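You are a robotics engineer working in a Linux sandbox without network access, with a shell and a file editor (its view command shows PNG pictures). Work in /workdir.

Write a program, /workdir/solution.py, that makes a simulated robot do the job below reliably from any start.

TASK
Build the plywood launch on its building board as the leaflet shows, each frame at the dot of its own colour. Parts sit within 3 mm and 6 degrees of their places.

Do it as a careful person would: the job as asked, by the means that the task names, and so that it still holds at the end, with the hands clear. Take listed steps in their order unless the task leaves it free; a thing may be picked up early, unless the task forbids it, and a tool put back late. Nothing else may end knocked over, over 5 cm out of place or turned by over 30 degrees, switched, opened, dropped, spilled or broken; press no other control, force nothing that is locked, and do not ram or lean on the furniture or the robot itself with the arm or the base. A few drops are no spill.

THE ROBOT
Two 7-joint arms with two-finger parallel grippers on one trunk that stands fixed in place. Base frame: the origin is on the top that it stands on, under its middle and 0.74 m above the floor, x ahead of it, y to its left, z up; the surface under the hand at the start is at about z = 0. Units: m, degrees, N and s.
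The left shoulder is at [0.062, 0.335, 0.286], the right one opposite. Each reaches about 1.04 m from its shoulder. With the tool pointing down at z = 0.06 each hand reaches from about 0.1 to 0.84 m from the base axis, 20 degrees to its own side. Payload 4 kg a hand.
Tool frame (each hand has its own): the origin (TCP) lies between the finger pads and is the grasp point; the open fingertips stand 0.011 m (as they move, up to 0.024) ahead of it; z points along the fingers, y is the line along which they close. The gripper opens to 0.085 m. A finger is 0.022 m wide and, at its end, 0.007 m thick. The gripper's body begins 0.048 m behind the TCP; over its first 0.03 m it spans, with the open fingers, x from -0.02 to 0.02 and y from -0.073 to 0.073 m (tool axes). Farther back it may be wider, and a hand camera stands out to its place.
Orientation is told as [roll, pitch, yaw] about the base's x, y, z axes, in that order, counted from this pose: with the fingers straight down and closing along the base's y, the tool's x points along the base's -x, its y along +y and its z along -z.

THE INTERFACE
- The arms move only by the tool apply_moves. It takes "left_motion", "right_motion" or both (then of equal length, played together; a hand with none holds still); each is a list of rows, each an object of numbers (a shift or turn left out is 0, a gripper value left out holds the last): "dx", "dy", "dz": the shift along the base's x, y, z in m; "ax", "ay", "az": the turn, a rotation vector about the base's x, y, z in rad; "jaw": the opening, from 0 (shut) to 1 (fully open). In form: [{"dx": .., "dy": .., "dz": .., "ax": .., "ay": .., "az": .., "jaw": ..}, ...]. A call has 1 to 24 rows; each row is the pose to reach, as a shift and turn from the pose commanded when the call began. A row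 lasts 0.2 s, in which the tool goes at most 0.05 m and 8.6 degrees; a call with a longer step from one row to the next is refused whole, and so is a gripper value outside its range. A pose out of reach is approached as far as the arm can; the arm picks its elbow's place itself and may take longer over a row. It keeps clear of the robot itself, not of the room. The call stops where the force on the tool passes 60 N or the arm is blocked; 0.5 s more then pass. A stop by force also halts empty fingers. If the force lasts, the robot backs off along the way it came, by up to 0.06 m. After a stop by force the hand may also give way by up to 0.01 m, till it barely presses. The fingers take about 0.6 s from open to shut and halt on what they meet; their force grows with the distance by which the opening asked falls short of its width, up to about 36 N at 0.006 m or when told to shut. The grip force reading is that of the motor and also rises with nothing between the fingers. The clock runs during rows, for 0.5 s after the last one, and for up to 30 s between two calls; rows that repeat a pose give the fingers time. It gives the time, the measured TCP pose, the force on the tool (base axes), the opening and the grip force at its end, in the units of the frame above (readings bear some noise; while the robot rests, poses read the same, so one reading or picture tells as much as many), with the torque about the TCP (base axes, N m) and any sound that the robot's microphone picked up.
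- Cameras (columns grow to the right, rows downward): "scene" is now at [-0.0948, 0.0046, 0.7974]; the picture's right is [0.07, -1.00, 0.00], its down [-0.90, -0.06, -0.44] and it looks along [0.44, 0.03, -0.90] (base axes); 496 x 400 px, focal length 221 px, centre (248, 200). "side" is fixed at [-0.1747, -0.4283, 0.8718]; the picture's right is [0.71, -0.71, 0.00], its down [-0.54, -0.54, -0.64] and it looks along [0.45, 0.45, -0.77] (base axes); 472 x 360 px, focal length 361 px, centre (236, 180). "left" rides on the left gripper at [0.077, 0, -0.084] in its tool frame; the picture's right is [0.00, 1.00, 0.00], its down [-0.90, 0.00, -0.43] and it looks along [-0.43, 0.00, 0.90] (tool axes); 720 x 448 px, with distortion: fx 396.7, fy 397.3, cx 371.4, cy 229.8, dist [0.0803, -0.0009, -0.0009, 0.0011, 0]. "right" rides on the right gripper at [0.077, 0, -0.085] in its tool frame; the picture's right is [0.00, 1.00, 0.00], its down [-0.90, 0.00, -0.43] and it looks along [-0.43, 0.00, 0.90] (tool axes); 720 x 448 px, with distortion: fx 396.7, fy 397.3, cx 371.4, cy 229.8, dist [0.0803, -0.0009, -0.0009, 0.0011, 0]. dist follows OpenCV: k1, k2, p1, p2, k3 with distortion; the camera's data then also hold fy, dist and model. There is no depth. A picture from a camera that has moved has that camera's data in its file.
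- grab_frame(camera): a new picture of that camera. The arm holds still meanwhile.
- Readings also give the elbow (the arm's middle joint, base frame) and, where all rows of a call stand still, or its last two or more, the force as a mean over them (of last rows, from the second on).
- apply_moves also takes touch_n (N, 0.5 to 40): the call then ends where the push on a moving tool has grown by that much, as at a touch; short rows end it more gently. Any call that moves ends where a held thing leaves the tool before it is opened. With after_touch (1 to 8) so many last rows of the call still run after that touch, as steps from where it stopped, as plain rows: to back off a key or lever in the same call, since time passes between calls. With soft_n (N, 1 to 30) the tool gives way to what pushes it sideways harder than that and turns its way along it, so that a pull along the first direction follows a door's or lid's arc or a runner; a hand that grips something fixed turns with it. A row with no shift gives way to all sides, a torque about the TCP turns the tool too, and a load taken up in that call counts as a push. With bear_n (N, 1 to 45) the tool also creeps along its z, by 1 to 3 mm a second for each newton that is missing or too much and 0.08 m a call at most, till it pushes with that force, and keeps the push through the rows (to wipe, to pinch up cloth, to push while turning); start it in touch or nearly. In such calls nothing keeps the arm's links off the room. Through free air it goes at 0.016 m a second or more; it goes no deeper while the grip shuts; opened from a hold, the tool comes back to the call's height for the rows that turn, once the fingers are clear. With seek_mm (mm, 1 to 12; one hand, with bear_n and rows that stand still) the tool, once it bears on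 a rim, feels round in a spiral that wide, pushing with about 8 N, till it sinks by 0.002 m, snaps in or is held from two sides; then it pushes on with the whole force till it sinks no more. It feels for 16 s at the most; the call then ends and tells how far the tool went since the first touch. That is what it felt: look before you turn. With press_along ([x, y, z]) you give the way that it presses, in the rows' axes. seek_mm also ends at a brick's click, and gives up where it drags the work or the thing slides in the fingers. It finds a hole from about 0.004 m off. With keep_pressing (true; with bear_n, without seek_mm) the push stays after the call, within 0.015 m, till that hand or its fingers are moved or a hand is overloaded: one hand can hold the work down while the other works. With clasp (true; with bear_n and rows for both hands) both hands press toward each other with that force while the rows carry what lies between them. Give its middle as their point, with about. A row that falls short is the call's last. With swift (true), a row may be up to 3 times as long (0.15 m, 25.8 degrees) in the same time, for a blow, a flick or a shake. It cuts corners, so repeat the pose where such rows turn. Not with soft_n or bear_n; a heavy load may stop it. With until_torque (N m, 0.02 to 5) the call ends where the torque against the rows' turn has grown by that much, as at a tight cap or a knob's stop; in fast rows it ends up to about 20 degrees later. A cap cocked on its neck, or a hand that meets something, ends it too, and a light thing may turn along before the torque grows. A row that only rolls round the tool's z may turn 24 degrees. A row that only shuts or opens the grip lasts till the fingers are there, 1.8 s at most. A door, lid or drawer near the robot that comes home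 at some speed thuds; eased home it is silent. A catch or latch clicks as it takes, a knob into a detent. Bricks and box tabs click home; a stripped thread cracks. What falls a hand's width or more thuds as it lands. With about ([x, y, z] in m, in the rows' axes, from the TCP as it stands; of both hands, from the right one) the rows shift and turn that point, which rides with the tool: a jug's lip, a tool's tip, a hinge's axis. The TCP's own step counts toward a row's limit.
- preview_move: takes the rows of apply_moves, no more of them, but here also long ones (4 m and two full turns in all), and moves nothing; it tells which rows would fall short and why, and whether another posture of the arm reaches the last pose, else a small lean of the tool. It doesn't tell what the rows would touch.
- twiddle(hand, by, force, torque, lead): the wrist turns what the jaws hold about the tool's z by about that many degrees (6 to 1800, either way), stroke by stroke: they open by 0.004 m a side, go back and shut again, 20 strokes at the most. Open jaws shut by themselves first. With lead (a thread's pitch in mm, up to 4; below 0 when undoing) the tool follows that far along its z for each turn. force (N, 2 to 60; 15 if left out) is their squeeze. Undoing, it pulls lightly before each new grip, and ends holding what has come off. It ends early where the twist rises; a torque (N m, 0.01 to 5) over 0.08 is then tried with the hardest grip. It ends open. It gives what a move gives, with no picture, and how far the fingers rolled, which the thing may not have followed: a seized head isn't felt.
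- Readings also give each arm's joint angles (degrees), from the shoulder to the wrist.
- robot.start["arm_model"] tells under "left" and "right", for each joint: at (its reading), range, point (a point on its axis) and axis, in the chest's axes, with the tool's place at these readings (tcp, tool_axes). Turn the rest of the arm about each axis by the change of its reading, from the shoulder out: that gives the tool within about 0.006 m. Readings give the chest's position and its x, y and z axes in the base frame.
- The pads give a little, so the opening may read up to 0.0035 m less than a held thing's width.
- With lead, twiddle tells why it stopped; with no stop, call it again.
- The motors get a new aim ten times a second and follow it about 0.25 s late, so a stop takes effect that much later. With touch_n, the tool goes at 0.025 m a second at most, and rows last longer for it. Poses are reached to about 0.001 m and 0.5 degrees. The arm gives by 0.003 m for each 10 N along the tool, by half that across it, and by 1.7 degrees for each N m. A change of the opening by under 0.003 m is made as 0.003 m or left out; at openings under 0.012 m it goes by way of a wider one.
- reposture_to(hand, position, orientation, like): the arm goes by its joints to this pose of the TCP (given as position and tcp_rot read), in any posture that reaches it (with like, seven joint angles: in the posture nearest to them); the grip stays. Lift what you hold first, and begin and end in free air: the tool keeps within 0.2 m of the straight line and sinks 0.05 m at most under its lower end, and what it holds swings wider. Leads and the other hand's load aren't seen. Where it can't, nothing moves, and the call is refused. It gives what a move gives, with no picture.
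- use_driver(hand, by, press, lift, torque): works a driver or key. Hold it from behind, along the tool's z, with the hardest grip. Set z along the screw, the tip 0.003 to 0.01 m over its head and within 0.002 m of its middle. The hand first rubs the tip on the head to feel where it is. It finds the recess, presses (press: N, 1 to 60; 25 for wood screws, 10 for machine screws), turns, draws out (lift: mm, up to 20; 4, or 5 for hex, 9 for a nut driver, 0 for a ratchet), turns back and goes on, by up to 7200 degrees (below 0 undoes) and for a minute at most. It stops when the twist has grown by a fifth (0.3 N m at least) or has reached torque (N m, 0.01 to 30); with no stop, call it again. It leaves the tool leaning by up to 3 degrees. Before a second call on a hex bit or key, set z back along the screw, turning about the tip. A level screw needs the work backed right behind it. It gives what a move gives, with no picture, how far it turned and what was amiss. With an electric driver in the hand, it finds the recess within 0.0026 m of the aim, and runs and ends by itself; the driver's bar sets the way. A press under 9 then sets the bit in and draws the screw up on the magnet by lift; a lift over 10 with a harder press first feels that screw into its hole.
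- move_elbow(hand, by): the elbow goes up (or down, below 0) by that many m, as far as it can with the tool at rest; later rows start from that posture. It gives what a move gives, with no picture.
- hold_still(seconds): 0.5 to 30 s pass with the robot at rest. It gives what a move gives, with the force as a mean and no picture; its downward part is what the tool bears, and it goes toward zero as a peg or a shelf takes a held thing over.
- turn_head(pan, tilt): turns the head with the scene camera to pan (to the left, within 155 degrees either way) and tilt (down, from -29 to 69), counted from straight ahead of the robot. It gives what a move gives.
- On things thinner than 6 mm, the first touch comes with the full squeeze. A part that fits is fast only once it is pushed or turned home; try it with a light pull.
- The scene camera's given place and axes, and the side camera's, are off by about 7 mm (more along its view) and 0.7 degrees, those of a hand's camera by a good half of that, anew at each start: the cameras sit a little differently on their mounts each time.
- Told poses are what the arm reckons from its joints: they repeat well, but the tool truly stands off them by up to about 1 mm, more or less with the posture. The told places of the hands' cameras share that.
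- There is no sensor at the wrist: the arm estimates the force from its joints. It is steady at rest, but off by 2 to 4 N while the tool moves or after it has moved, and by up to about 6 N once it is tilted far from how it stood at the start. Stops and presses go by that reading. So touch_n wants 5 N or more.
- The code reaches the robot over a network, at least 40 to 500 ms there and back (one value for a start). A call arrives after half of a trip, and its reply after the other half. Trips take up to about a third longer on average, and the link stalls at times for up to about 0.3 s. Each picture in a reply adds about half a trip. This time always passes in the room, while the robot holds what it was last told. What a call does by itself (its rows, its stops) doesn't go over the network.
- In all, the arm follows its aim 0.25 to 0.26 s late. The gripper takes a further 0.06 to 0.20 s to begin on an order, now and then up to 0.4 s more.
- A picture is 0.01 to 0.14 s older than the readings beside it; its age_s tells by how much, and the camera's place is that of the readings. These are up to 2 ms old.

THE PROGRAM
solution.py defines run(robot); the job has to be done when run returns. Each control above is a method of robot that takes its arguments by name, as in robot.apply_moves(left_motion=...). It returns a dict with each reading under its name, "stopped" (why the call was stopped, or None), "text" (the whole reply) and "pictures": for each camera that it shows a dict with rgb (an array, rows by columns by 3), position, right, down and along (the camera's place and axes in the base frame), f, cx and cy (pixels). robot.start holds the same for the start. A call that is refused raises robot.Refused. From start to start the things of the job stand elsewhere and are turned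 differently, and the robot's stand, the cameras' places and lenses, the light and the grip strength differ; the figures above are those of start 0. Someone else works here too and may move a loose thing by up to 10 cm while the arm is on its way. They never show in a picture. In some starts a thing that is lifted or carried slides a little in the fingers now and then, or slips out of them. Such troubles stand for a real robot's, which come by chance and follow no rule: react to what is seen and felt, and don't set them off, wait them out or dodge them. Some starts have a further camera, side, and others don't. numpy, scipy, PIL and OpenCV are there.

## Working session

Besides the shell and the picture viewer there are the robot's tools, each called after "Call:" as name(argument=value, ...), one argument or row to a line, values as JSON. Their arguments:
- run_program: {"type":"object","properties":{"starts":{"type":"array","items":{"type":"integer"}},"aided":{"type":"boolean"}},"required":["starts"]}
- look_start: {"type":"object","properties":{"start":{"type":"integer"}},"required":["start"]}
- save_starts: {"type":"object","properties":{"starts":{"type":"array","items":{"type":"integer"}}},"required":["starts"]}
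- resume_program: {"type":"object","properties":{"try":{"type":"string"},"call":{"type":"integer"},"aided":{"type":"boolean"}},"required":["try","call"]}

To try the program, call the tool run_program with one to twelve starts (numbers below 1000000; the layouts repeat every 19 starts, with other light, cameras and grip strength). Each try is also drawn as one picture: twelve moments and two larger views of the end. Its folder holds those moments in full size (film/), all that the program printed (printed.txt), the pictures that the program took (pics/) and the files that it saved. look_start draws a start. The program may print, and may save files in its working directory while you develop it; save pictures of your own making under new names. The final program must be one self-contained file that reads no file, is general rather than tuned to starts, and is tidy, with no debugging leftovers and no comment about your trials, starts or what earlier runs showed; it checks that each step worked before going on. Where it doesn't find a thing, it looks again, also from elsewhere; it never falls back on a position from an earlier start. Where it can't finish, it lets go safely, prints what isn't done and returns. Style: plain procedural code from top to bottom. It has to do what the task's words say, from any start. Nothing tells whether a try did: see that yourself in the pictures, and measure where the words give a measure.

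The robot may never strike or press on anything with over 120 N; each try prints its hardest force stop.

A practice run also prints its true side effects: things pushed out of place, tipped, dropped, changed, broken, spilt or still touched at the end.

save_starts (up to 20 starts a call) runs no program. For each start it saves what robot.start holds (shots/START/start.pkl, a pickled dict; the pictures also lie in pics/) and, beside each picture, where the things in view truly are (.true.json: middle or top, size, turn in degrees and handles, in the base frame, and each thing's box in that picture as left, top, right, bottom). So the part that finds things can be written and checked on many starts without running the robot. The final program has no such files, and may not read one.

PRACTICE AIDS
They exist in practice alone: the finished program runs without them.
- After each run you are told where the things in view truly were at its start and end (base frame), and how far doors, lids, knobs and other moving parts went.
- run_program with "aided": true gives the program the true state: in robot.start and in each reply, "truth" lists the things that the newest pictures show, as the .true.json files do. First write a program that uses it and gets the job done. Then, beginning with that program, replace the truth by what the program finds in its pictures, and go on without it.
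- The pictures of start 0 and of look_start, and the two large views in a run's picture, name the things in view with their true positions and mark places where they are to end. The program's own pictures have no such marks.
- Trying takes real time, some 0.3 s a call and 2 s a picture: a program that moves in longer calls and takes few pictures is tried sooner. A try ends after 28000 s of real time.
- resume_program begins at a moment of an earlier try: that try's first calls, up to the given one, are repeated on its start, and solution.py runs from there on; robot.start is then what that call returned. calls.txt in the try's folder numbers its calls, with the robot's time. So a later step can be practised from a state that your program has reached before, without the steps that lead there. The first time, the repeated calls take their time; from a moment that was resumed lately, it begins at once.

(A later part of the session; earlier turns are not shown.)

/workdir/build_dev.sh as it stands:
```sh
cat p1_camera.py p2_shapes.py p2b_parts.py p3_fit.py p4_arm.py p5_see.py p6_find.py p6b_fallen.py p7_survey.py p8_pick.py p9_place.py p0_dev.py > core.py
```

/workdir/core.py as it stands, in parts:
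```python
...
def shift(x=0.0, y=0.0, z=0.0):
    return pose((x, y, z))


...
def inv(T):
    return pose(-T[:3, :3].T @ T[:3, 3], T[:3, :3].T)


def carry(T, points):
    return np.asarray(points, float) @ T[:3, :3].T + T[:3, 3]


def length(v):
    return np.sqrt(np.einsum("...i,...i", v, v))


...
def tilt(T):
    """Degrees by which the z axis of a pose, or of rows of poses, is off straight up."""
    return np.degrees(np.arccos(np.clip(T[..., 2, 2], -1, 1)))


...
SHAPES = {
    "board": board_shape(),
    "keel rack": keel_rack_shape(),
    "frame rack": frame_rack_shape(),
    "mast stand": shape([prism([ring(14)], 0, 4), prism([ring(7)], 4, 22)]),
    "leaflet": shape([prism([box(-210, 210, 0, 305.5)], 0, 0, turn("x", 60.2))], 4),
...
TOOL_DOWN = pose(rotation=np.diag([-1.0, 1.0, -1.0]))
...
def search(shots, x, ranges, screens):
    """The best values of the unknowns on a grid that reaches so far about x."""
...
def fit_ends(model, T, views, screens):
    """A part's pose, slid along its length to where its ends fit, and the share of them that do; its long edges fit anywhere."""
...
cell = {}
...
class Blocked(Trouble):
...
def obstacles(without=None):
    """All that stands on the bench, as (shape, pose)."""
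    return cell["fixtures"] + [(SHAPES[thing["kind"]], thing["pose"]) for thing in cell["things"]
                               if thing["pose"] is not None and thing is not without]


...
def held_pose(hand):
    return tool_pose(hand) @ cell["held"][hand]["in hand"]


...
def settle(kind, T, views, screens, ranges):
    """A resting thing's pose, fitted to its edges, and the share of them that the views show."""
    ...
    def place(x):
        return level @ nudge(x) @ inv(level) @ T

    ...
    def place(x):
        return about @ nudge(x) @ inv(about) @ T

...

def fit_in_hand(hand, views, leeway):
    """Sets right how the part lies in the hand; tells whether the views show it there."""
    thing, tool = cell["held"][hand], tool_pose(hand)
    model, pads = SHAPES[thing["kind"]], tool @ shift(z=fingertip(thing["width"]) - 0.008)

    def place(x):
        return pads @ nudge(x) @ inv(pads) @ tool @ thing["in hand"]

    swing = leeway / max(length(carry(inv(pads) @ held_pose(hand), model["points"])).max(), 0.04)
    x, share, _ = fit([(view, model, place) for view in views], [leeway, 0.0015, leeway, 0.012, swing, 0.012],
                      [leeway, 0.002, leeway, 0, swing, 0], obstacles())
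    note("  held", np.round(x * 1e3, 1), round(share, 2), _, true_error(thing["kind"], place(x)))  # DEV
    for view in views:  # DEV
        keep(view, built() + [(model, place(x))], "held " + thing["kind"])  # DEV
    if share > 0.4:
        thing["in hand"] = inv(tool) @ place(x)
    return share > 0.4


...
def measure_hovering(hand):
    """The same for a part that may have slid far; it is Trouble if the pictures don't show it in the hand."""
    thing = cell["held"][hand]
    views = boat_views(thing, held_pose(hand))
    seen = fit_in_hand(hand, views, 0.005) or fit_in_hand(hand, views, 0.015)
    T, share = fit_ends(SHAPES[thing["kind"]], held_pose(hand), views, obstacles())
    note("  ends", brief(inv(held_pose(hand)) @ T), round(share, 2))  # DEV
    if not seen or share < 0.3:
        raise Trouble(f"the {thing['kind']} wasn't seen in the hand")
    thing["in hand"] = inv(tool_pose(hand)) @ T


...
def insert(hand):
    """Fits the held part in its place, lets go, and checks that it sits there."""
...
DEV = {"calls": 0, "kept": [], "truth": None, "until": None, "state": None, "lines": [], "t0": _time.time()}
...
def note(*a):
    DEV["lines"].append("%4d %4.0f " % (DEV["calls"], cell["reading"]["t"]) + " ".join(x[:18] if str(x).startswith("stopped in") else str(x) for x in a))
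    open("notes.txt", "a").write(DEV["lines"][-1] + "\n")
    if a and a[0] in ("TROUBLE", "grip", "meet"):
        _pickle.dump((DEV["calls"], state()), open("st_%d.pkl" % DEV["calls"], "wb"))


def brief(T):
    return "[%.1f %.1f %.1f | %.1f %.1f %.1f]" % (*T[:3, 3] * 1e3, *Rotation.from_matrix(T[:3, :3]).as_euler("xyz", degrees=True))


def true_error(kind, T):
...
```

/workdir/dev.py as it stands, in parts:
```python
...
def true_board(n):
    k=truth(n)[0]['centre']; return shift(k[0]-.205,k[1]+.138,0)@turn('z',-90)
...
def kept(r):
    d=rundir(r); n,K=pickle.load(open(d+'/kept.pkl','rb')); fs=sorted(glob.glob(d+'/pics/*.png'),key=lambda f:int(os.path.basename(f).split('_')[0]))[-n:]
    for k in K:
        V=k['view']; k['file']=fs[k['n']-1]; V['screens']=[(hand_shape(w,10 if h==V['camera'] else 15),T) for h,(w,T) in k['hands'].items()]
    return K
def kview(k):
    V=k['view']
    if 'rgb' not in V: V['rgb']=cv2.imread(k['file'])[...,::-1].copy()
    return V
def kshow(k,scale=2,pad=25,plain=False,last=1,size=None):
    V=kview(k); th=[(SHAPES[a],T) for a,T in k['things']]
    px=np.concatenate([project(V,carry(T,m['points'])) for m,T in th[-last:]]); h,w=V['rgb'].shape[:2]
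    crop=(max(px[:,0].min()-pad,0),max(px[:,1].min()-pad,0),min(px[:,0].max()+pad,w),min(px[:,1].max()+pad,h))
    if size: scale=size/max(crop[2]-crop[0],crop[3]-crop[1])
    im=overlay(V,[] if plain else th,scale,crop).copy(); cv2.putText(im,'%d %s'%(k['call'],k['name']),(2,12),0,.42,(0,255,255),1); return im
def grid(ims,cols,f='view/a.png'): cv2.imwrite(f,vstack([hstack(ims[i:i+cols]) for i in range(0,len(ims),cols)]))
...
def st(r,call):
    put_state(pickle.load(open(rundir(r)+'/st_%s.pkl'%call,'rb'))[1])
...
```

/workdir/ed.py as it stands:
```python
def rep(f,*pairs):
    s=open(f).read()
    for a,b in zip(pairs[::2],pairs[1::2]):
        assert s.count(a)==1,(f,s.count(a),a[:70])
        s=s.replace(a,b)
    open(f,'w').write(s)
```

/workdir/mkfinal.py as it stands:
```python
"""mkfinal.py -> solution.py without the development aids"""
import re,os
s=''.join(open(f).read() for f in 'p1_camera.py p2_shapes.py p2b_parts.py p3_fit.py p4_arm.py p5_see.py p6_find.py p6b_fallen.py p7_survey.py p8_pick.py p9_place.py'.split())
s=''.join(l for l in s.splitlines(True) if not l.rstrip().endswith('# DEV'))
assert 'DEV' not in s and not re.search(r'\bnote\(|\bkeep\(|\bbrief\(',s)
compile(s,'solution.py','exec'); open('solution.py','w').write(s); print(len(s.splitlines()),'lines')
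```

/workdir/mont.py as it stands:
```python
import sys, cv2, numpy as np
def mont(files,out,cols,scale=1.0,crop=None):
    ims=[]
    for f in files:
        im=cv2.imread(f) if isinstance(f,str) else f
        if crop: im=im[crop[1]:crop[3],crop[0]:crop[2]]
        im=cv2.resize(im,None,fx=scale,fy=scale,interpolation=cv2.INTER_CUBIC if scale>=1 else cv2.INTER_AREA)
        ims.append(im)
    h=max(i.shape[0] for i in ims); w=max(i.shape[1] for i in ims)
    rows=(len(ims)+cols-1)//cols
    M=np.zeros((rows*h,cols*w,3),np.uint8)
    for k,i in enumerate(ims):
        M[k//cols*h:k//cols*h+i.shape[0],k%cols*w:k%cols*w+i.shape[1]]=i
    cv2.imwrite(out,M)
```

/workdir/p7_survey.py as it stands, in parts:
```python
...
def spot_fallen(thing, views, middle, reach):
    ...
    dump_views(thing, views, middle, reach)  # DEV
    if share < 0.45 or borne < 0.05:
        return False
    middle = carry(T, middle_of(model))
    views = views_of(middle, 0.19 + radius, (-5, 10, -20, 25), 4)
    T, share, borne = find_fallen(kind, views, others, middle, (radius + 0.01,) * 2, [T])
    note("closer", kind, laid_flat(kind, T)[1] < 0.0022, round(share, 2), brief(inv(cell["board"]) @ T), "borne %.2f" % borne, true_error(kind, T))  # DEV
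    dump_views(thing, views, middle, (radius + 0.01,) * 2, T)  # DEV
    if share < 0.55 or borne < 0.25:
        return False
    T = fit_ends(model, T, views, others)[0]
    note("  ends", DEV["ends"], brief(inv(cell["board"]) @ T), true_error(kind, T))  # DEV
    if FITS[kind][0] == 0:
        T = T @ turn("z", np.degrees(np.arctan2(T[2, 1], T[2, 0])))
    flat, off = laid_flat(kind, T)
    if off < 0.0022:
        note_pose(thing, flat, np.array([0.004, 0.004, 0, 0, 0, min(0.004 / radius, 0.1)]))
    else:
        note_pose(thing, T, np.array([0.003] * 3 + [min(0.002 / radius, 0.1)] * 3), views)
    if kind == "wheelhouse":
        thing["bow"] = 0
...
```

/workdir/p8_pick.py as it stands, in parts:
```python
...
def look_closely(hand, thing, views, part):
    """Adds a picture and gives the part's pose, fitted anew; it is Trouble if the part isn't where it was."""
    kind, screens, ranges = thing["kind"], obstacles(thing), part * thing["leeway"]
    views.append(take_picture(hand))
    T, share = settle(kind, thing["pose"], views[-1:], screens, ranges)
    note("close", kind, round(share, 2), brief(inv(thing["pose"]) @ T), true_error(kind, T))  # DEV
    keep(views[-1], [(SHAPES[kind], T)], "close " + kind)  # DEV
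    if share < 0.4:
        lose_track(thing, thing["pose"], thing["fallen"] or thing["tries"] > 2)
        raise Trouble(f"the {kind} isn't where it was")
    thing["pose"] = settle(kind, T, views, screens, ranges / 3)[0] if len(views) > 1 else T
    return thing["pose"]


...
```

```bash
cd /workdir && grep -B9 -A6 "keel doesn't seem\|purple frame didn't go" runs/031_start210/notes.txt | grep -v "  view" | cut -c1-170; echo; awk '/=== part 18 /,0' runs/031_start213/notes.txt | grep -v "  view\|dump" | cut -c1-150 | head -44
```

```text
 130  382  miss [-0.2  0.2 17.7  3.9 -7.5 -6.3]
 134  389  in stopped in row 9 ( [0.4 -0.1 4.6 | -0.4 0.2 0.0] [-0.3, -0.4, 1.7]
 136  389   held [ 0.  -0.   1.9 17.4 15.6 -0.2] 0.62 922 
 136  389  gap 3.2
 140  395  done keel [0.0 -0.3 2.9 | -0.2 1.2 0.0] 0.62 
 140  395 TROUBLE the keel doesn't seem to sit in its place
 152  459 fallen keel 0.81 [137.8 0.3 17.6 | 0.0 2.5 0.2] borne 0.48
 152  459 dump 3
 161  520 closer keel False 0.84 [138.0 -0.2 17.4 | -0.4 2.6 0.1] borne 0.73 
 161  520 dump 4
 161  520   ends [0.6562220232766338, 1117] [138.0 -0.2 17.4 | -0.4 2.6 0.1] 
 161  520 grip keel left cost 0.4 [-13.0 0.0 46.0 | 0.0 0.0 0.0] w 4.0 20.0
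--
 647 1501   held [-0.2  0.1  0.1  0.3 -1.5 -7.1] 0.76 280 
 647 1501  miss [-0.   0.5 38.9  5.4  0.4  6.2]
 651 1507  in stopped in row 7 ( [-0.2 0.5 32.2 | 0.3 0.0 -0.1] [-1.4, 1.1, 2.4]
 653 1507   held [-0.2  0.   0.4  4.2 -2.6 -0.3] 0.71 275 
 653 1507  gap 31.7
 654 1510 TROUBLE the purple frame didn't go home
 655 1515 aside purple frame [119.8 -135.5 1.6 | 9.8 0.7 -1.9]
 660 1526 set down None [0.2 0.1 4.4 | 0.1 -0.2 -0.3] [-0.5, 1.4, 1.8]
 688 1608 fallen purple frame 0.82 [117.1 -132.8 -1.1 | -0.0 -0.0 0.9] borne 0.57
 688 1608 dump 11
 701 1659 closer purple frame True 0.78 [117.6 -132.5 -0.6 | 0.1 0.3 179.7] borne 0.71 
 701 1659 dump 12

1193 2990 === part 18 mast call 1193 real 2751
1193 2990 grip mast left cost 0.5 [0.0 0.0 86.1 | 0.0 0.0 30.0] w 8.6 24.6
1199 3011 close mast 0.34 [1.5 -3.2 0.0 | -0.0 -0.0 0.0] 
1200 3012 TROUBLE the mast isn't where it was
1211 3042 spot mast 0.29 [-16.4 187.7 4.0 | -0.1 -0.2 90.0]
1211 3042 grip mast left cost 0.5 [0.0 0.0 86.1 | 0.0 0.0 -90.0] w 8.6 24.6
1216 3061 close mast 0.32 [1.6 -1.2 -0.0 | 0.0 -0.1 -0.0] 
1217 3063 TROUBLE the mast isn't where it was
1226 3096 spot mast 0.47 [-18.0 185.9 4.2 | 0.0 0.0 90.0]
1226 3096 grip mast left cost 0.5 [0.0 0.0 86.1 | 0.0 0.0 60.0] w 8.6 24.6
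1229 3113 close mast 0.21 [2.1 -0.8 0.0 | -0.0 -0.1 0.0] 
1230 3114 TROUBLE the mast isn't where it was
1241 3141 fallen mast 0.55 [92.7 34.6 98.9 | 113.9 69.1 -64.4] borne 0.62
1254 3190 closer mast False 0.62 [92.6 28.0 80.7 | 92.0 -78.1 -92.0] borne 0.75 
1254 3190   ends [0.23255813953488372, 129] [92.6 28.0 80.7 | 92.0 -78.1 -92.0] 
1254 3190 shove mast right [31.6 42.3 104.2 | -0.0 0.0 -22.5] [10. -4. -0.]
1258 3232   touched None [-0.5 0.3 0.6 | -0.2 -0.1 0.3] [2.7, -2.8, 0.0]
1259 3233   slid None [1.0 0.3 -1.0 | 0.0 0.5 -0.2] [1.7, -1.1, -1.8]
1261 3236 TROUBLE the mast lay badly, so room was made about it
1271 3270 fallen mast 0.86 [-14.7 189.6 4.8 | -4.3 -2.5 115.4] borne 0.80
1282 3316 closer mast False 0.82 [-14.3 192.0 4.9 | -4.4 -2.7 115.5] borne 0.82 
1282 3316   ends [0.5850340136054422, 147] [-14.3 192.0 4.9 | -4.4 -2.7 115.5] 
1282 3316 grip mast left cost 0.7 [0.0 0.0 86.1 | 0.0 0.0 120.0] w 8.6 24.6
1285 3343 close mast 0.8 [-1.1 0.1 0.4 | 0.2 0.1 0.1] 
1287 3345 close mast 0.8 [-0.1 -0.7 0.6 | -0.4 -0.3 -0.0] 
1291 3351 down None [-0.4 -0.0 0.3 | -0.1 -0.0 -0.2] [-2.5, 0.1, 0.5]
1292 3353 shut 0.0086 30.6 [-2.2, -0.6, 0.7]
1292 3353 way out [0.0 0.0 0.0 | 0.0 0.0 0.0]
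1298 3370 watch [254.8 111.4 346.2 | -0.0 -20.0 -120.0] 6.2
1301 3374   held [ 0.   0.4  0.2 -8.7 -7.4  0. ] 0.9 298 
1301 3374   ends [-0.0 0.0 0.0 | 0.0 0.0 0.0] 0.5
1307 3382   held [ 0.4 -0.1 -0.3 -2.5 -7.2  0.1] 0.87 300 
1307 3382  miss [ 0.7  1.1 14.8  6.3  1.1 -0. ]
1312 3388   held [-0.2 -0.1 -0.   3.   1.8  0.2] 0.88 300 
1312 3388  miss [ 0.8  0.4 14.3 -0.2  0.9  0. ]
1316 3396  in None [-0.7 0.0 -1.2 | -0.1 0.1 -0.0] [-2.2, 0.9, 5.2]
1318 3396   held [-0.4 -0.4  1.   0.5 17.4  0.3] 0.86 221 
1318 3396  gap -2.1
1322 3403  done mast [1.1 0.2 -0.5 | 0.0 0.1 -148.7] 0.85 
1324 3417 None
```

```bash
cd /workdir && cat > /tmp/v.py <<'EOF'
import sys; sys.path.insert(0,'/workdir')
from dev import *
ims=[]
for r,calls in (('031_start227',(1045,1047,1066)),('030_start192',(954,956,978)),('031_start213',(1199,1229,1287))):
    K=kept(r)
    for c in calls:
        ims+=[kshow(k,size=330,pad=30) for k in K if k['call']==c]
grid(ims,9)
EOF
OMP_NUM_THREADS=1 python3 /tmp/v.py; grep -h "close mast" runs/02[2-7]*/notes.txt runs/03*/notes.txt | awk '{print $5}' | sort -n | tr '\n' ' '; grep -n '"mast' p2b_parts.py p6_find.py | cut -c1-260
```

```text
0.21 0.31 0.32 0.32 0.34 0.4 0.43 0.5 0.52 0.53 0.56 0.62 0.64 0.65 0.66 0.67 0.68 0.69 0.7 0.74 0.75 0.76 0.76 0.78 0.79 0.79 0.79 0.79 0.8 0.8 0.8 0.81 0.82 0.82 0.82 0.82 0.82 0.82 0.82 0.82 0.82 0.82 0.83 0.83 0.83 0.83 0.83 0.83 0.83 0.84 0.84 0.84 0.84 0.84 0.84 0.85 0.85 0.85 0.85 0.85 0.85 0.86 0.86 0.86 0.86 0.86 0.86 0.86 0.86 0.87 0.87 0.87 0.87 0.87 0.87 0.87 0.87 0.87 0.87 0.87 0.88 0.88 0.88 0.88 0.88 0.89 0.89 0.89 0.89 0.89 0.89 0.9 0.9 0.9 0.9 0.9 0.91 0.91 0.91 0.92 0.92 0.92 0.92 0.92 0.93 0.93 0.93 0.93 0.93 0.93 0.93 0.93 0.94 p2b_parts.py:67:    "mast stand": shape([prism([ring(14)], 0, 4), prism([ring(7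)], 4, 22)]),
p2b_parts.py:88:    "mast": shape([prism([ring(4.3)], 70.2, 77.4), prism([ring(2.9)], 0, 70.2)], 1),
p2b_parts.py:95:            ("roof", 191, 0, 115), ("bollard", 15, -24, 78), ("bollard", 15, 24, 78), ("mast", 191, 0, 127)])
p2b_parts.py:104:    "bollard": (0, 12, 12, "aft deck", 3.6), "mast": (0, 12, 12, "roof", 3.6),
p2b_parts.py:120:    "mast": [(0, 0, 62, None, 8.6, 0)],
p2b_parts.py:136:    "mast": [("y", -4.3, 4.3), ("y", -2.9, 2.9)],
p6_find.py:20:    "keel rack": ("not green", 4, 180), "frame rack": ("not green", 4, 180), "mast stand": ("not green", 4, 0),
p6_find.py:24:    "saddle": ("light", 22, 180), "funnel": ("black", 42, 0), "bollard": ("black", 15, 0), "mast": ("light", 76, 0),
p6_find.py:139:    if kind == "mast":
p6_find.py:140:        places += [(merit, T @ rests[0]) for merit, T in likely_places("mast stand", np.eye(4), views, known, middle, np.array(reach))]
```

View /workdir/view/a.png

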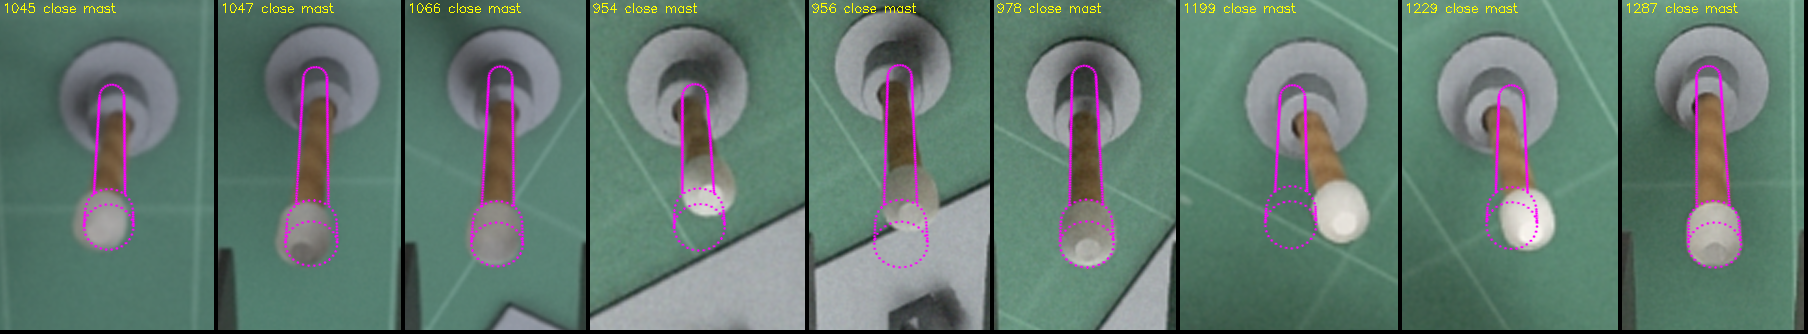

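```bash
cd /workdir && cat > t41.py <<'EOF'
import sys
from dev import *
from multiprocessing import Pool
def job(d):
    try: K=kept(d[5:])
    except Exception as e: return []
    n=int(d.split('start')[1]); B=true_board(n)
    ks=[k for k in K if k['name']=='close mast']; out=[]; last=-9
    for k in ks:
        T=k['things'][-1][1]; V=kview(k)
        if tilt(T)>20: continue
        stand=[(SHAPES['mast stand'],B@shift(-.015,.190))]
        r=[]
        first=k['call']-last>2; last=k['call']
        for rg in ([.005,.005,0,0,0,0],[.004,.004,0,.09,.09,0]):
            rg=np.array(rg)*(np.array([0.7, 1, 0.5, 1, 0.5, 1]) if first and not rg[3] else 1 if first else .4)
            P,s=settle('mast',T if first or not rg[3] else P0,[V],stand,rg); r+=[s,tilt(P),length(carry(P,(0,0,.074))-carry(T,(0,0,.074)))*1e3]
        P0=P
        out.append((d[5:],k['call'],*r))
    return out
if __name__=='__main__':
    ds=[d for r in sys.argv[1:] for d in sorted(glob.glob('runs/%s*'%r))]
    R=[r for o in Pool(2).map(job,ds,1) for r in o]
    for r in sorted(R,key=lambda r:r[2])[:22]: print('%s %d | %.2f %.1f %.1f | %.2f %.1f %.1f'%r)
    a=np.array([r[2:] for r in R if r[2]>.72 and r[3]<1]); print(len(a),np.round(np.percentile(a,[50,90,100],axis=0),2))
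EOF
time OMP_NUM_THREADS=1 python3 t41.py 025 027 030 031
```

```text
031_start213 1229 | 0.27 0.1 3.8 | 0.85 4.8 2.7
030_start192 956 | 0.31 0.2 0.0 | 0.81 6.1 6.7
031_start213 1216 | 0.33 0.5 0.0 | 0.82 4.8 3.1
031_start227 1047 | 0.34 0.5 0.1 | 0.84 3.7 1.4
031_start213 1199 | 0.40 0.2 0.1 | 0.87 5.0 8.5
031_start227 1045 | 0.40 0.2 0.0 | 0.77 3.4 1.4
030_start192 954 | 0.43 0.1 0.0 | 0.83 6.4 6.3
031_start227 1064 | 0.52 0.6 0.1 | 0.84 4.0 0.6
031_start227 1066 | 0.63 1.0 0.2 | 0.88 4.2 0.6
030_start197 1290 | 0.65 0.6 0.1 | 0.95 2.3 0.8
030_start197 1292 | 0.66 1.0 0.2 | 0.89 2.6 0.7
030_start203 523 | 0.76 0.1 0.0 | 0.82 3.8 0.2
025_start136 1040 | 0.77 0.2 0.2 | 0.76 0.7 0.0
027_start161 818 | 0.78 0.0 0.1 | 0.77 0.6 0.1
030_start192 976 | 0.79 0.4 0.1 | 0.88 2.2 0.2
027_start161 820 | 0.80 0.1 0.1 | 0.81 1.1 0.1
030_start192 978 | 0.81 0.6 0.1 | 0.88 2.8 0.2
025_start132 752 | 0.82 0.1 0.1 | 0.82 0.9 0.1
025_start132 750 | 0.82 0.1 0.0 | 0.83 1.0 0.0
030_start203 525 | 0.82 0.1 0.1 | 0.87 4.8 0.1
031_start195 1374 | 0.82 0.1 0.1 | 0.83 0.9 0.0
031_start195 1372 | 0.82 0.1 0.0 | 0.84 1.0 0.0
54 [[0.87 0.1  0.02 0.87 1.82 0.06]
 [0.93 0.17 0.1  0.92 3.34 0.15]
 [0.94 0.82 2.53 0.94 4.78 2.58]]
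real	1m19.864s
user	2m34.328s
sys	0m0.354s
```

```bash
cd /workdir && cat > /tmp/e.py <<'EOF'
import sys; sys.path.insert(0,'/workdir')
from ed import rep
rep('p8_pick.py','''    T, share = settle(kind, thing["pose"], views[-1:], screens, ranges)
''','''    T, share = settle(kind, thing["pose"], views[-1:], screens, ranges)
    if kind == "mast" and share < 0.6 and not thing["fallen"]:  # It may lean in its stand.
        T, share = settle(kind, thing["pose"], views[-1:], screens, np.array([0.004, 0.004, 0, 0.09, 0.09, 0]))
''')
EOF
python3 /tmp/e.py; sh build_dev.sh; cat > t42.py <<'EOF'
import glob,re
rows=[]
for f in sorted(glob.glob('runs/031*/notes.txt')):
    L=[l for l in open(f) if '  view' not in l and 'dump' not in l]
    for i,l in enumerate(L):
        m=re.search(r'  ends \[(0\.\d+|1\.0), (\d+)\]',l)
        if m:
            kind=re.search(r'closer ([a-z ]+) (True|False) ([\d.]+)',L[i-1])
            nxt=next((x for x in L[i+1:] if ' shut ' in x or 'TROUBLE' in x or '===' in x),'')
            rows.append((float(m.group(1)),m.group(2),f[5:17],l.split()[0],kind.group(1),kind.group(3),nxt[10:70].strip()))
rows.sort(); print(len(rows))
for r in rows[:16]: print('%.2f'%r[0],*r[1:])
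EOF
python3 t42.py; grep -B1 -A4 "dump 18" runs/028_start171/notes.txt runs/030_start203/notes.txt -h | cut -c1-150; grep -h "closer mast" runs/02[5-9]*/notes.txt runs/03*/notes.txt | cut -c1-120
```

```text
89
0.23 129 031_start213 1254 mast 0.62 TROUBLE the mast lay badly, so room was made about it
0.45 184 031_start195 1436 mast 0.56 shut 0.0088 30.2 [-0.2, -0.3, 0.8]
0.50 328 031_start210 701 purple frame 0.78 shut 0.0039 26.2 [0.1, 0.5, 0.9]
0.51 381 031_start217 416 saddle 0.72 shut 0.024 24.9 [0.1, 0.8, -0.3]
0.53 281 031_start215 1492 bollard 0.65 shut 0.0171 43.4 [2.3, -2.9, 2.6]
0.54 245 031_start217 1267 mast 0.77 shut 0.006 22.9 [4.3, 2.3, 9.5]
0.54 381 031_start210 884 saddle 0.69 shut 0.0239 28.8 [0.2, -0.3, 1.4]
0.57 508 031_start217 549 saddle 0.73 TROUBLE the saddle lay badly, so room was made about it
0.59 147 031_start213 1282 mast 0.82 shut 0.0086 30.6 [-2.2, -0.6, 0.7]
0.59 287 031_start215 1534 bollard 0.72 shut 0.0112 44.2 [0.9, -0.3, 0.2]
0.59 129 031_start222 1361 bollard 0.67 shut 0.0168 28.1 [-1.4, 1.3, 5.8]
0.60 381 031_start195 576 saddle 0.68 shut 0.024 29.9 [-0.2, 0.7, 0.0]
0.60 292 031_start227 897 bollard 0.65 shut 0.0115 44.0 [-3.1, -0.2, 2.1]
0.60 334 031_start210 549 purple frame 0.85 shut 0.0039 24.7 [-0.2, -0.1, 0.5]
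0.61 287 031_start213 1031 bollard 0.82 shut 0.0119 30.5 [-1.3, 0.9, 2.0]
0.61 188 031_start212 770 stringer 0.86 shut 0.004 37.3 [0.1, -1.9, 1.1]
 538 1513 closer mast False 0.75 [157.2 165.0 5.5 | -90.8 14.2 89.8] borne 0.78 
 538 1513 dump 18
 538 1513 grip blue frame left cost 13.8 [10.8 -0.0 48.5 | -180.0 -75.0 -0.0] w 77.0 85.0
 541 1540 close blue frame 0.85 [1.0 0.3 -0.4 | 0.1 -0.4 0.2] 
 543 1542 close blue frame 0.79 [0.6 0.0 -0.3 | -0.0 -0.5 -0.1] 
 546 1547 down None [0.1 -0.5 -0.1 | 0.3 0.1 -0.1] [0.5, -0.1, 1.4]
--
 593 1766 closer mast False 0.68 [221.1 61.4 -5.0 | 89.7 13.4 89.8] borne 0.72 
 593 1766 dump 18
 593 1766 shove yellow frame right [40.5 248.3 24.3 | 0.0 -0.0 100.4] [-196.  -36.    0.]
 597 1800   touched None [0.1 0.7 0.2 | -0.2 -0.2 -0.2] [0.5, 0.5, -0.3]
 598 1809   slid None [-0.1 0.1 -0.2 | 0.1 0.4 0.3] [0.0, -0.5, 1.0]
 600 1812 TROUBLE the yellow frame lay badly, so room was made about it
 777 1519 closer mast True 0.4 [48.3 -37.3 16.5 | -88.3 55.1 -85.9] borne 0.39 
 815 1664 closer mast True 0.68 [-14.8 189.5 4.3 | -0.0 -0.0 25.7] borne 0.99 
 538 1513 closer mast False 0.75 [157.2 165.0 5.5 | -90.8 14.2 89.8] borne 0.78 
 907 2448 closer mast False 0.85 [-15.5 190.0 3.9 | -3.3 3.3 26.8] borne 0.75 
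1292 3382 closer mast False 0.78 [-173.9 143.7 29.4 | -140.5 -66.0 135.2] borne 1.77 
 593 1766 closer mast False 0.68 [221.1 61.4 -5.0 | 89.7 13.4 89.8] borne 0.72 
1646 4378 closer mast True 0.75 [302.7 214.5 4.4 | 82.2 -81.7 -37.4] borne 2.22 
1700 4530 closer mast False 0.77 [220.1 89.6 8.7 | 112.2 82.7 145.0] borne 2.20 
1767 4766 closer mast True 0.72 [176.6 77.7 6.7 | -67.0 -84.3 -48.0] borne 1.82 
1267 3270 closer mast False 0.79 [70.2 131.8 9.9 | 179.2 -87.0 -52.8] borne 1.33 
1403 3168 closer mast True 0.54 [221.1 -40.7 81.0 | -83.5 -72.0 -56.0] borne 1.17 
1436 3289 closer mast True 0.56 [220.8 -40.8 81.1 | -77.1 -84.6 -62.6] borne 1.17 
1254 3190 closer mast False 0.62 [92.6 28.0 80.7 | 92.0 -78.1 -92.0] borne 0.75 
1282 3316 closer mast False 0.82 [-14.3 192.0 4.9 | -4.4 -2.7 115.5] borne 0.82 
1267 2677 closer mast True 0.77 [408.0 39.9 2.9 | 81.4 -82.3 -47.1] borne 2.40 
```

```bash
cd /workdir && cat > /tmp/e.py <<'EOF'
import sys; sys.path.insert(0,'/workdir')
from ed import rep
rep('p7_survey.py','''    if share < 0.55 or borne < 0.25:
        return False
    T = fit_ends(model, T, views, others)[0]
    note("  ends", DEV["ends"], brief(inv(cell["board"]) @ T), true_error(kind, T))  # DEV
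''','''    T, ends = fit_ends(model, T, views, others)
    note("  ends", DEV["ends"], brief(inv(cell["board"]) @ T), true_error(kind, T))  # DEV
    if share < 0.55 or borne < 0.25 or ends < 0.3:
        return False
''')
EOF
python3 /tmp/e.py; sh build_dev.sh; awk '$1>=549 && $1<=655' runs/031_start210/notes.txt | grep -v "  view\|dump" | cut -c1-150 | head -36; cat > /tmp/v.py <<'EOF'
import sys; sys.path.insert(0,'/workdir')
from dev import *
K=kept('031_start210')
ims=[kshow(k,size=300,pad=30) for k in K if k['call'] in (571,574,591,597,647)]
grid(ims,5)
EOF
OMP_NUM_THREADS=1 python3 /tmp/v.py
```

```text
 549 1352 closer purple frame True 0.85 [-35.9 179.1 16.2 | 82.5 -0.1 1.5] borne 1.07 
 549 1352   ends [0.6047904191616766, 334] [-35.9 179.0 16.2 | 82.5 -0.1 1.5] 
 549 1352 grip purple frame left cost 13.2 [0.0 34.5 34.5 | -0.0 -75.0 -90.0] w 4.0 20.0
 552 1376 close purple frame 0.93 [0.6 -0.1 0.4 | -0.0 0.1 0.0] 
 554 1378 close purple frame 0.93 [-0.1 0.0 -0.0 | 0.0 0.1 0.0] 
 558 1383 down None [0.6 0.3 -0.0 | -0.4 0.2 0.0] [-0.2, -0.2, 0.4]
 559 1384 shut 0.0039 24.7 [-0.2, -0.1, 0.5]
 559 1384 way out [0.0 0.0 0.0 | 0.0 0.0 0.0]
 562 1388 meet 4.4 [-0.0 -23.2 72.0 | 0.0 0.0 90.0] 0.004 [379.3 44.3 95.7 | 38.7 17.2 98.6] [ 31.  35.  -9. 110. -62.  35. -89.] [-11.  29.   5.  99.
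 571 1407   held [   3.3    1.5    4.5    5.8 -146.3  -10.9] 0.65 316 
 574 1409   held [  0.   -0.    0.7  15.2 -14.7  -1.2] 0.47 230 
 578 1414 down None [0.5 0.2 -0.1 | -0.2 -0.3 -0.1] [-0.2, 2.7, 0.9]
 579 1416 shut 0.0039 25.1 [-2.7, 2.1, 2.4]
 588 1443 watch [174.1 73.1 181.7 | -0.0 -25.0 -44.8] 6.2
 591 1449   held [ 5.  -0.5  5.3 22.5 70.7 -4. ] 0.4 314 
 591 1449   ends [0.0 0.0 0.0 | 0.0 0.0 0.0] 0.31
 597 1455   held [  3.2   0.1   0.5  -5.6 -57.5  -3. ] 0.39 322 
 597 1455  miss [ 0.6 -0.5 39.3 -1.  -7.5 -1.4]
 601 1461  in stopped in row 8 ( [0.4 0.1 29.8 | -0.2 -0.0 -0.2] [0.0, 0.5, 1.5]
 603 1461   held [  1.8   0.   -0.1  -1.5 -28.7  10.2] 0.4 304 
 603 1461  gap 30.4
 606 1464   held [-0.1 -1.9  1.2  2.  31.5 -0.6] 0.38 292 
 606 1464   held [   8.    -0.    -0.2  -14.2 -185.8    2.4] 0.67 320 
 606 1464   ends [0.0 -0.0 0.1 | 0.0 0.0 0.0] 0.57
 612 1470   held [ -0.4   0.3   0.2  -3.8 -15.4  -7.9] 0.72 408 
 612 1470  miss [ 0.1  1.4 38.8 15.6  4.9  6.7]
 617 1474   held [-0.2 -0.2  0.2  1.8  1.8 -1.7] 0.66 407 
 617 1474  miss [ 0.3 -0.9 38.8 -3.6 -0.2  0.4]
 621 1480  in stopped in row 7 ( [0.3 -1.3 31.5 | 0.1 0.1 0.1] [-2.2, 0.8, -0.3]
 623 1480   held [  1.   -0.5   1.3 -14.2  -5.6  23.7] 0.68 307 
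 623 1480  gap 30.4
 626 1482   held [  0.6  -0.5  -0.2  -9.  -10.1  12.4] 0.74 306 
 626 1482   ends [-0.0 0.0 0.0 | 0.0 0.0 0.0] 0.73
 632 1487   held [-0.1  0.   1.2  2.1  3.1 -0.7] 0.73 284 
 632 1487  miss [-0.4  0.  37.6 -5.1  2.9  2.4]
 636 1494  in stopped in row 7 ( [-0.6 0.5 31.4 | 0.2 0.3 0.1] [-1.5, 0.7, 1.9]
```

View /workdir/view/a.png

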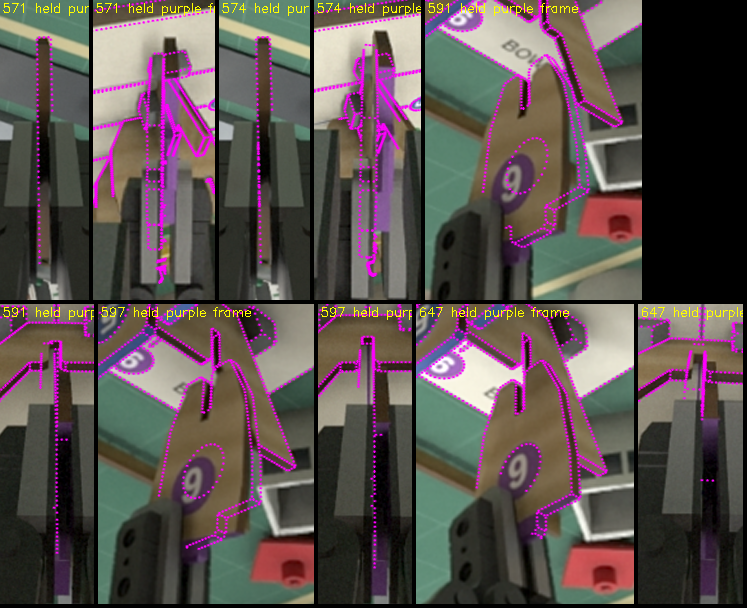

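```bash
cd /workdir && cat > /tmp/e.py <<'EOF'
import sys; sys.path.insert(0,'/workdir')
from ed import rep
rep('p8_pick.py','''def fit_in_hand(hand, views, leeway):
    """Sets right how the part lies in the hand; tells whether the views show it there."""
''','''def fit_in_hand(hand, views, leeway, needed=0.4):
    """Sets right how the part lies in the hand and gives the share of its edges that the views show; 0 if that is less than needed."""
''','''    if share > 0.4:
        thing["in hand"] = inv(tool) @ place(x)
    return share > 0.4
''','''    if share < needed:
        return 0
    thing["in hand"] = inv(tool) @ place(x)
    return share
''')
rep('p9_place.py','''    seen = fit_in_hand(hand, views, 0.005) or fit_in_hand(hand, views, 0.015)
    T, share = fit_ends(SHAPES[thing["kind"]], held_pose(hand), views, obstacles())
    note("  ends", brief(inv(held_pose(hand)) @ T), round(share, 2))  # DEV
    if not seen or share < 0.3:
''','''    share = fit_in_hand(hand, views, 0.005)
    if share < 0.6:
        share = fit_in_hand(hand, views, 0.015, max(share + 0.1, 0.4)) or share
    T, ends = fit_ends(SHAPES[thing["kind"]], held_pose(hand), views, obstacles())
    note("  ends", brief(inv(held_pose(hand)) @ T), round(ends, 2))  # DEV
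    if not share or ends < 0.3:
''')
EOF
python3 /tmp/e.py; sh build_dev.sh; cat > t43.py <<'EOF'
from dev import *
st('031_start210',562); K=kept('031_start210'); kk=[k for k in K if k['call']==591]
views=[kview(k) for k in kk]; T=kk[0]['things'][-1][1]
thing=cell['held'].pop('left'); w,tool=kk[0]['hands']['right']; cell['held']={'right':thing}
r=cell['reading']=dict(cell['reading']); r['right_position']=tool[:3,3]; r['right_tcp_rot']=Rotation.from_matrix(tool[:3,:3]@TOOL_DOWN[:3,:3]).as_euler('xyz',degrees=True)
thing['in hand']=inv(tool)@T
print(fit_in_hand('right',views,.015,.5), DEV['lines'][-1]) if False else None
import core; core.keep=lambda *a:0; core.note=print
print(core.fit_in_hand('right',views,.015,.5))
EOF
OMP_NUM_THREADS=1 python3 t43.py; python3 mkfinal.py; python3 - <<'EOF'
import ast,re
s=open('/workdir/solution.py').read(); t=ast.parse(s)
names=[n.name for n in t.body if isinstance(n,(ast.FunctionDef,ast.ClassDef))]+[x.id for n in t.body if isinstance(n,ast.Assign) for x in n.targets if isinstance(x,ast.Name)]
print('unused',[n for n in names if len(re.findall(r'\b'+n+r'\b',s))<2], 'longest line',max(map(len,s.splitlines())))
import builtins
known=set(names)|set(dir(builtins))|{a.asname or a.name for n in t.body if isinstance(n,(ast.Import,ast.ImportFrom)) for a in n.names}
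for f in t.body:
    if isinstance(f,ast.FunctionDef):
        stored={n.id for n in ast.walk(f) if isinstance(n,ast.Name) and isinstance(n.ctx,ast.Store)}|{a.arg for n in ast.walk(f) if isinstance(n,ast.arguments) for a in n.args+n.kwonlyargs+[x for x in (n.vararg,n.kwarg) if x]}|{n.name for n in ast.walk(f) if isinstance(n,(ast.FunctionDef,ast.ExceptHandler)) and n is not f}
        loaded={n.id for n in ast.walk(f) if isinstance(n,ast.Name) and isinstance(n.ctx,ast.Load)}
        if loaded-stored-known: print(f.name,'UNDEFINED',loaded-stored-known)
        if stored-loaded-{'_',None}: print(f.name,'unused local',stored-loaded-{'_',None})
        if (stored&set(names))-{f.name}: print(f.name,'shadows',stored&set(names))
EOF
diff old/c10/solution.py solution.py | grep '^>' | cut -c1-170 | wc -l
```

```text
  held [   9.3   -0.2    0.9   -1.7 -186.3   -4.2] 0.62 321 
0.6199376947040498
2426 lines
unused [] longest line 159
sample shadows {'shape'}
merged shadows {'pick'}
fingertip shadows {'opening'}
hand_boxes shadows {'opening'}
hand_shape shadows {'opening'}
hand_corners shadows {'opening'}
hand_edges shadows {'opening'}
edge_strength shadows {'askew'}
fit shadows {'reach'}
best_posture shadows {'swing'}
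plan_view shadows {'reach'}
likely_places shadows {'reach'}
find shadows {'reach'}
evidence shadows {'paint'}
likely_poses shadows {'reach'}
refine shadows {'leeway'}
find_fallen shadows {'reach'}
spot shadows {'reach'}
spot_fallen shadows {'reach'}
look_for shadows {'reach'}
pushing_poses shadows {'run'}
fit_in_hand shadows {'leeway', 'swing'}
set_square unused local {'part'}
143
```

```bash
cd /workdir && mkdir -p old/c14 && cp p*.py solution.py old/c14/ && wc -l solution.py && python3 -c "import ast;ast.parse(open('solution.py').read());print('ok')" && grep -n -i -E "truth|open\(|pickle|imwrite|debug|FORCE_|start [0-9]|trial" solution.py | head -20
```

```text
2426 solution.py
ok
```

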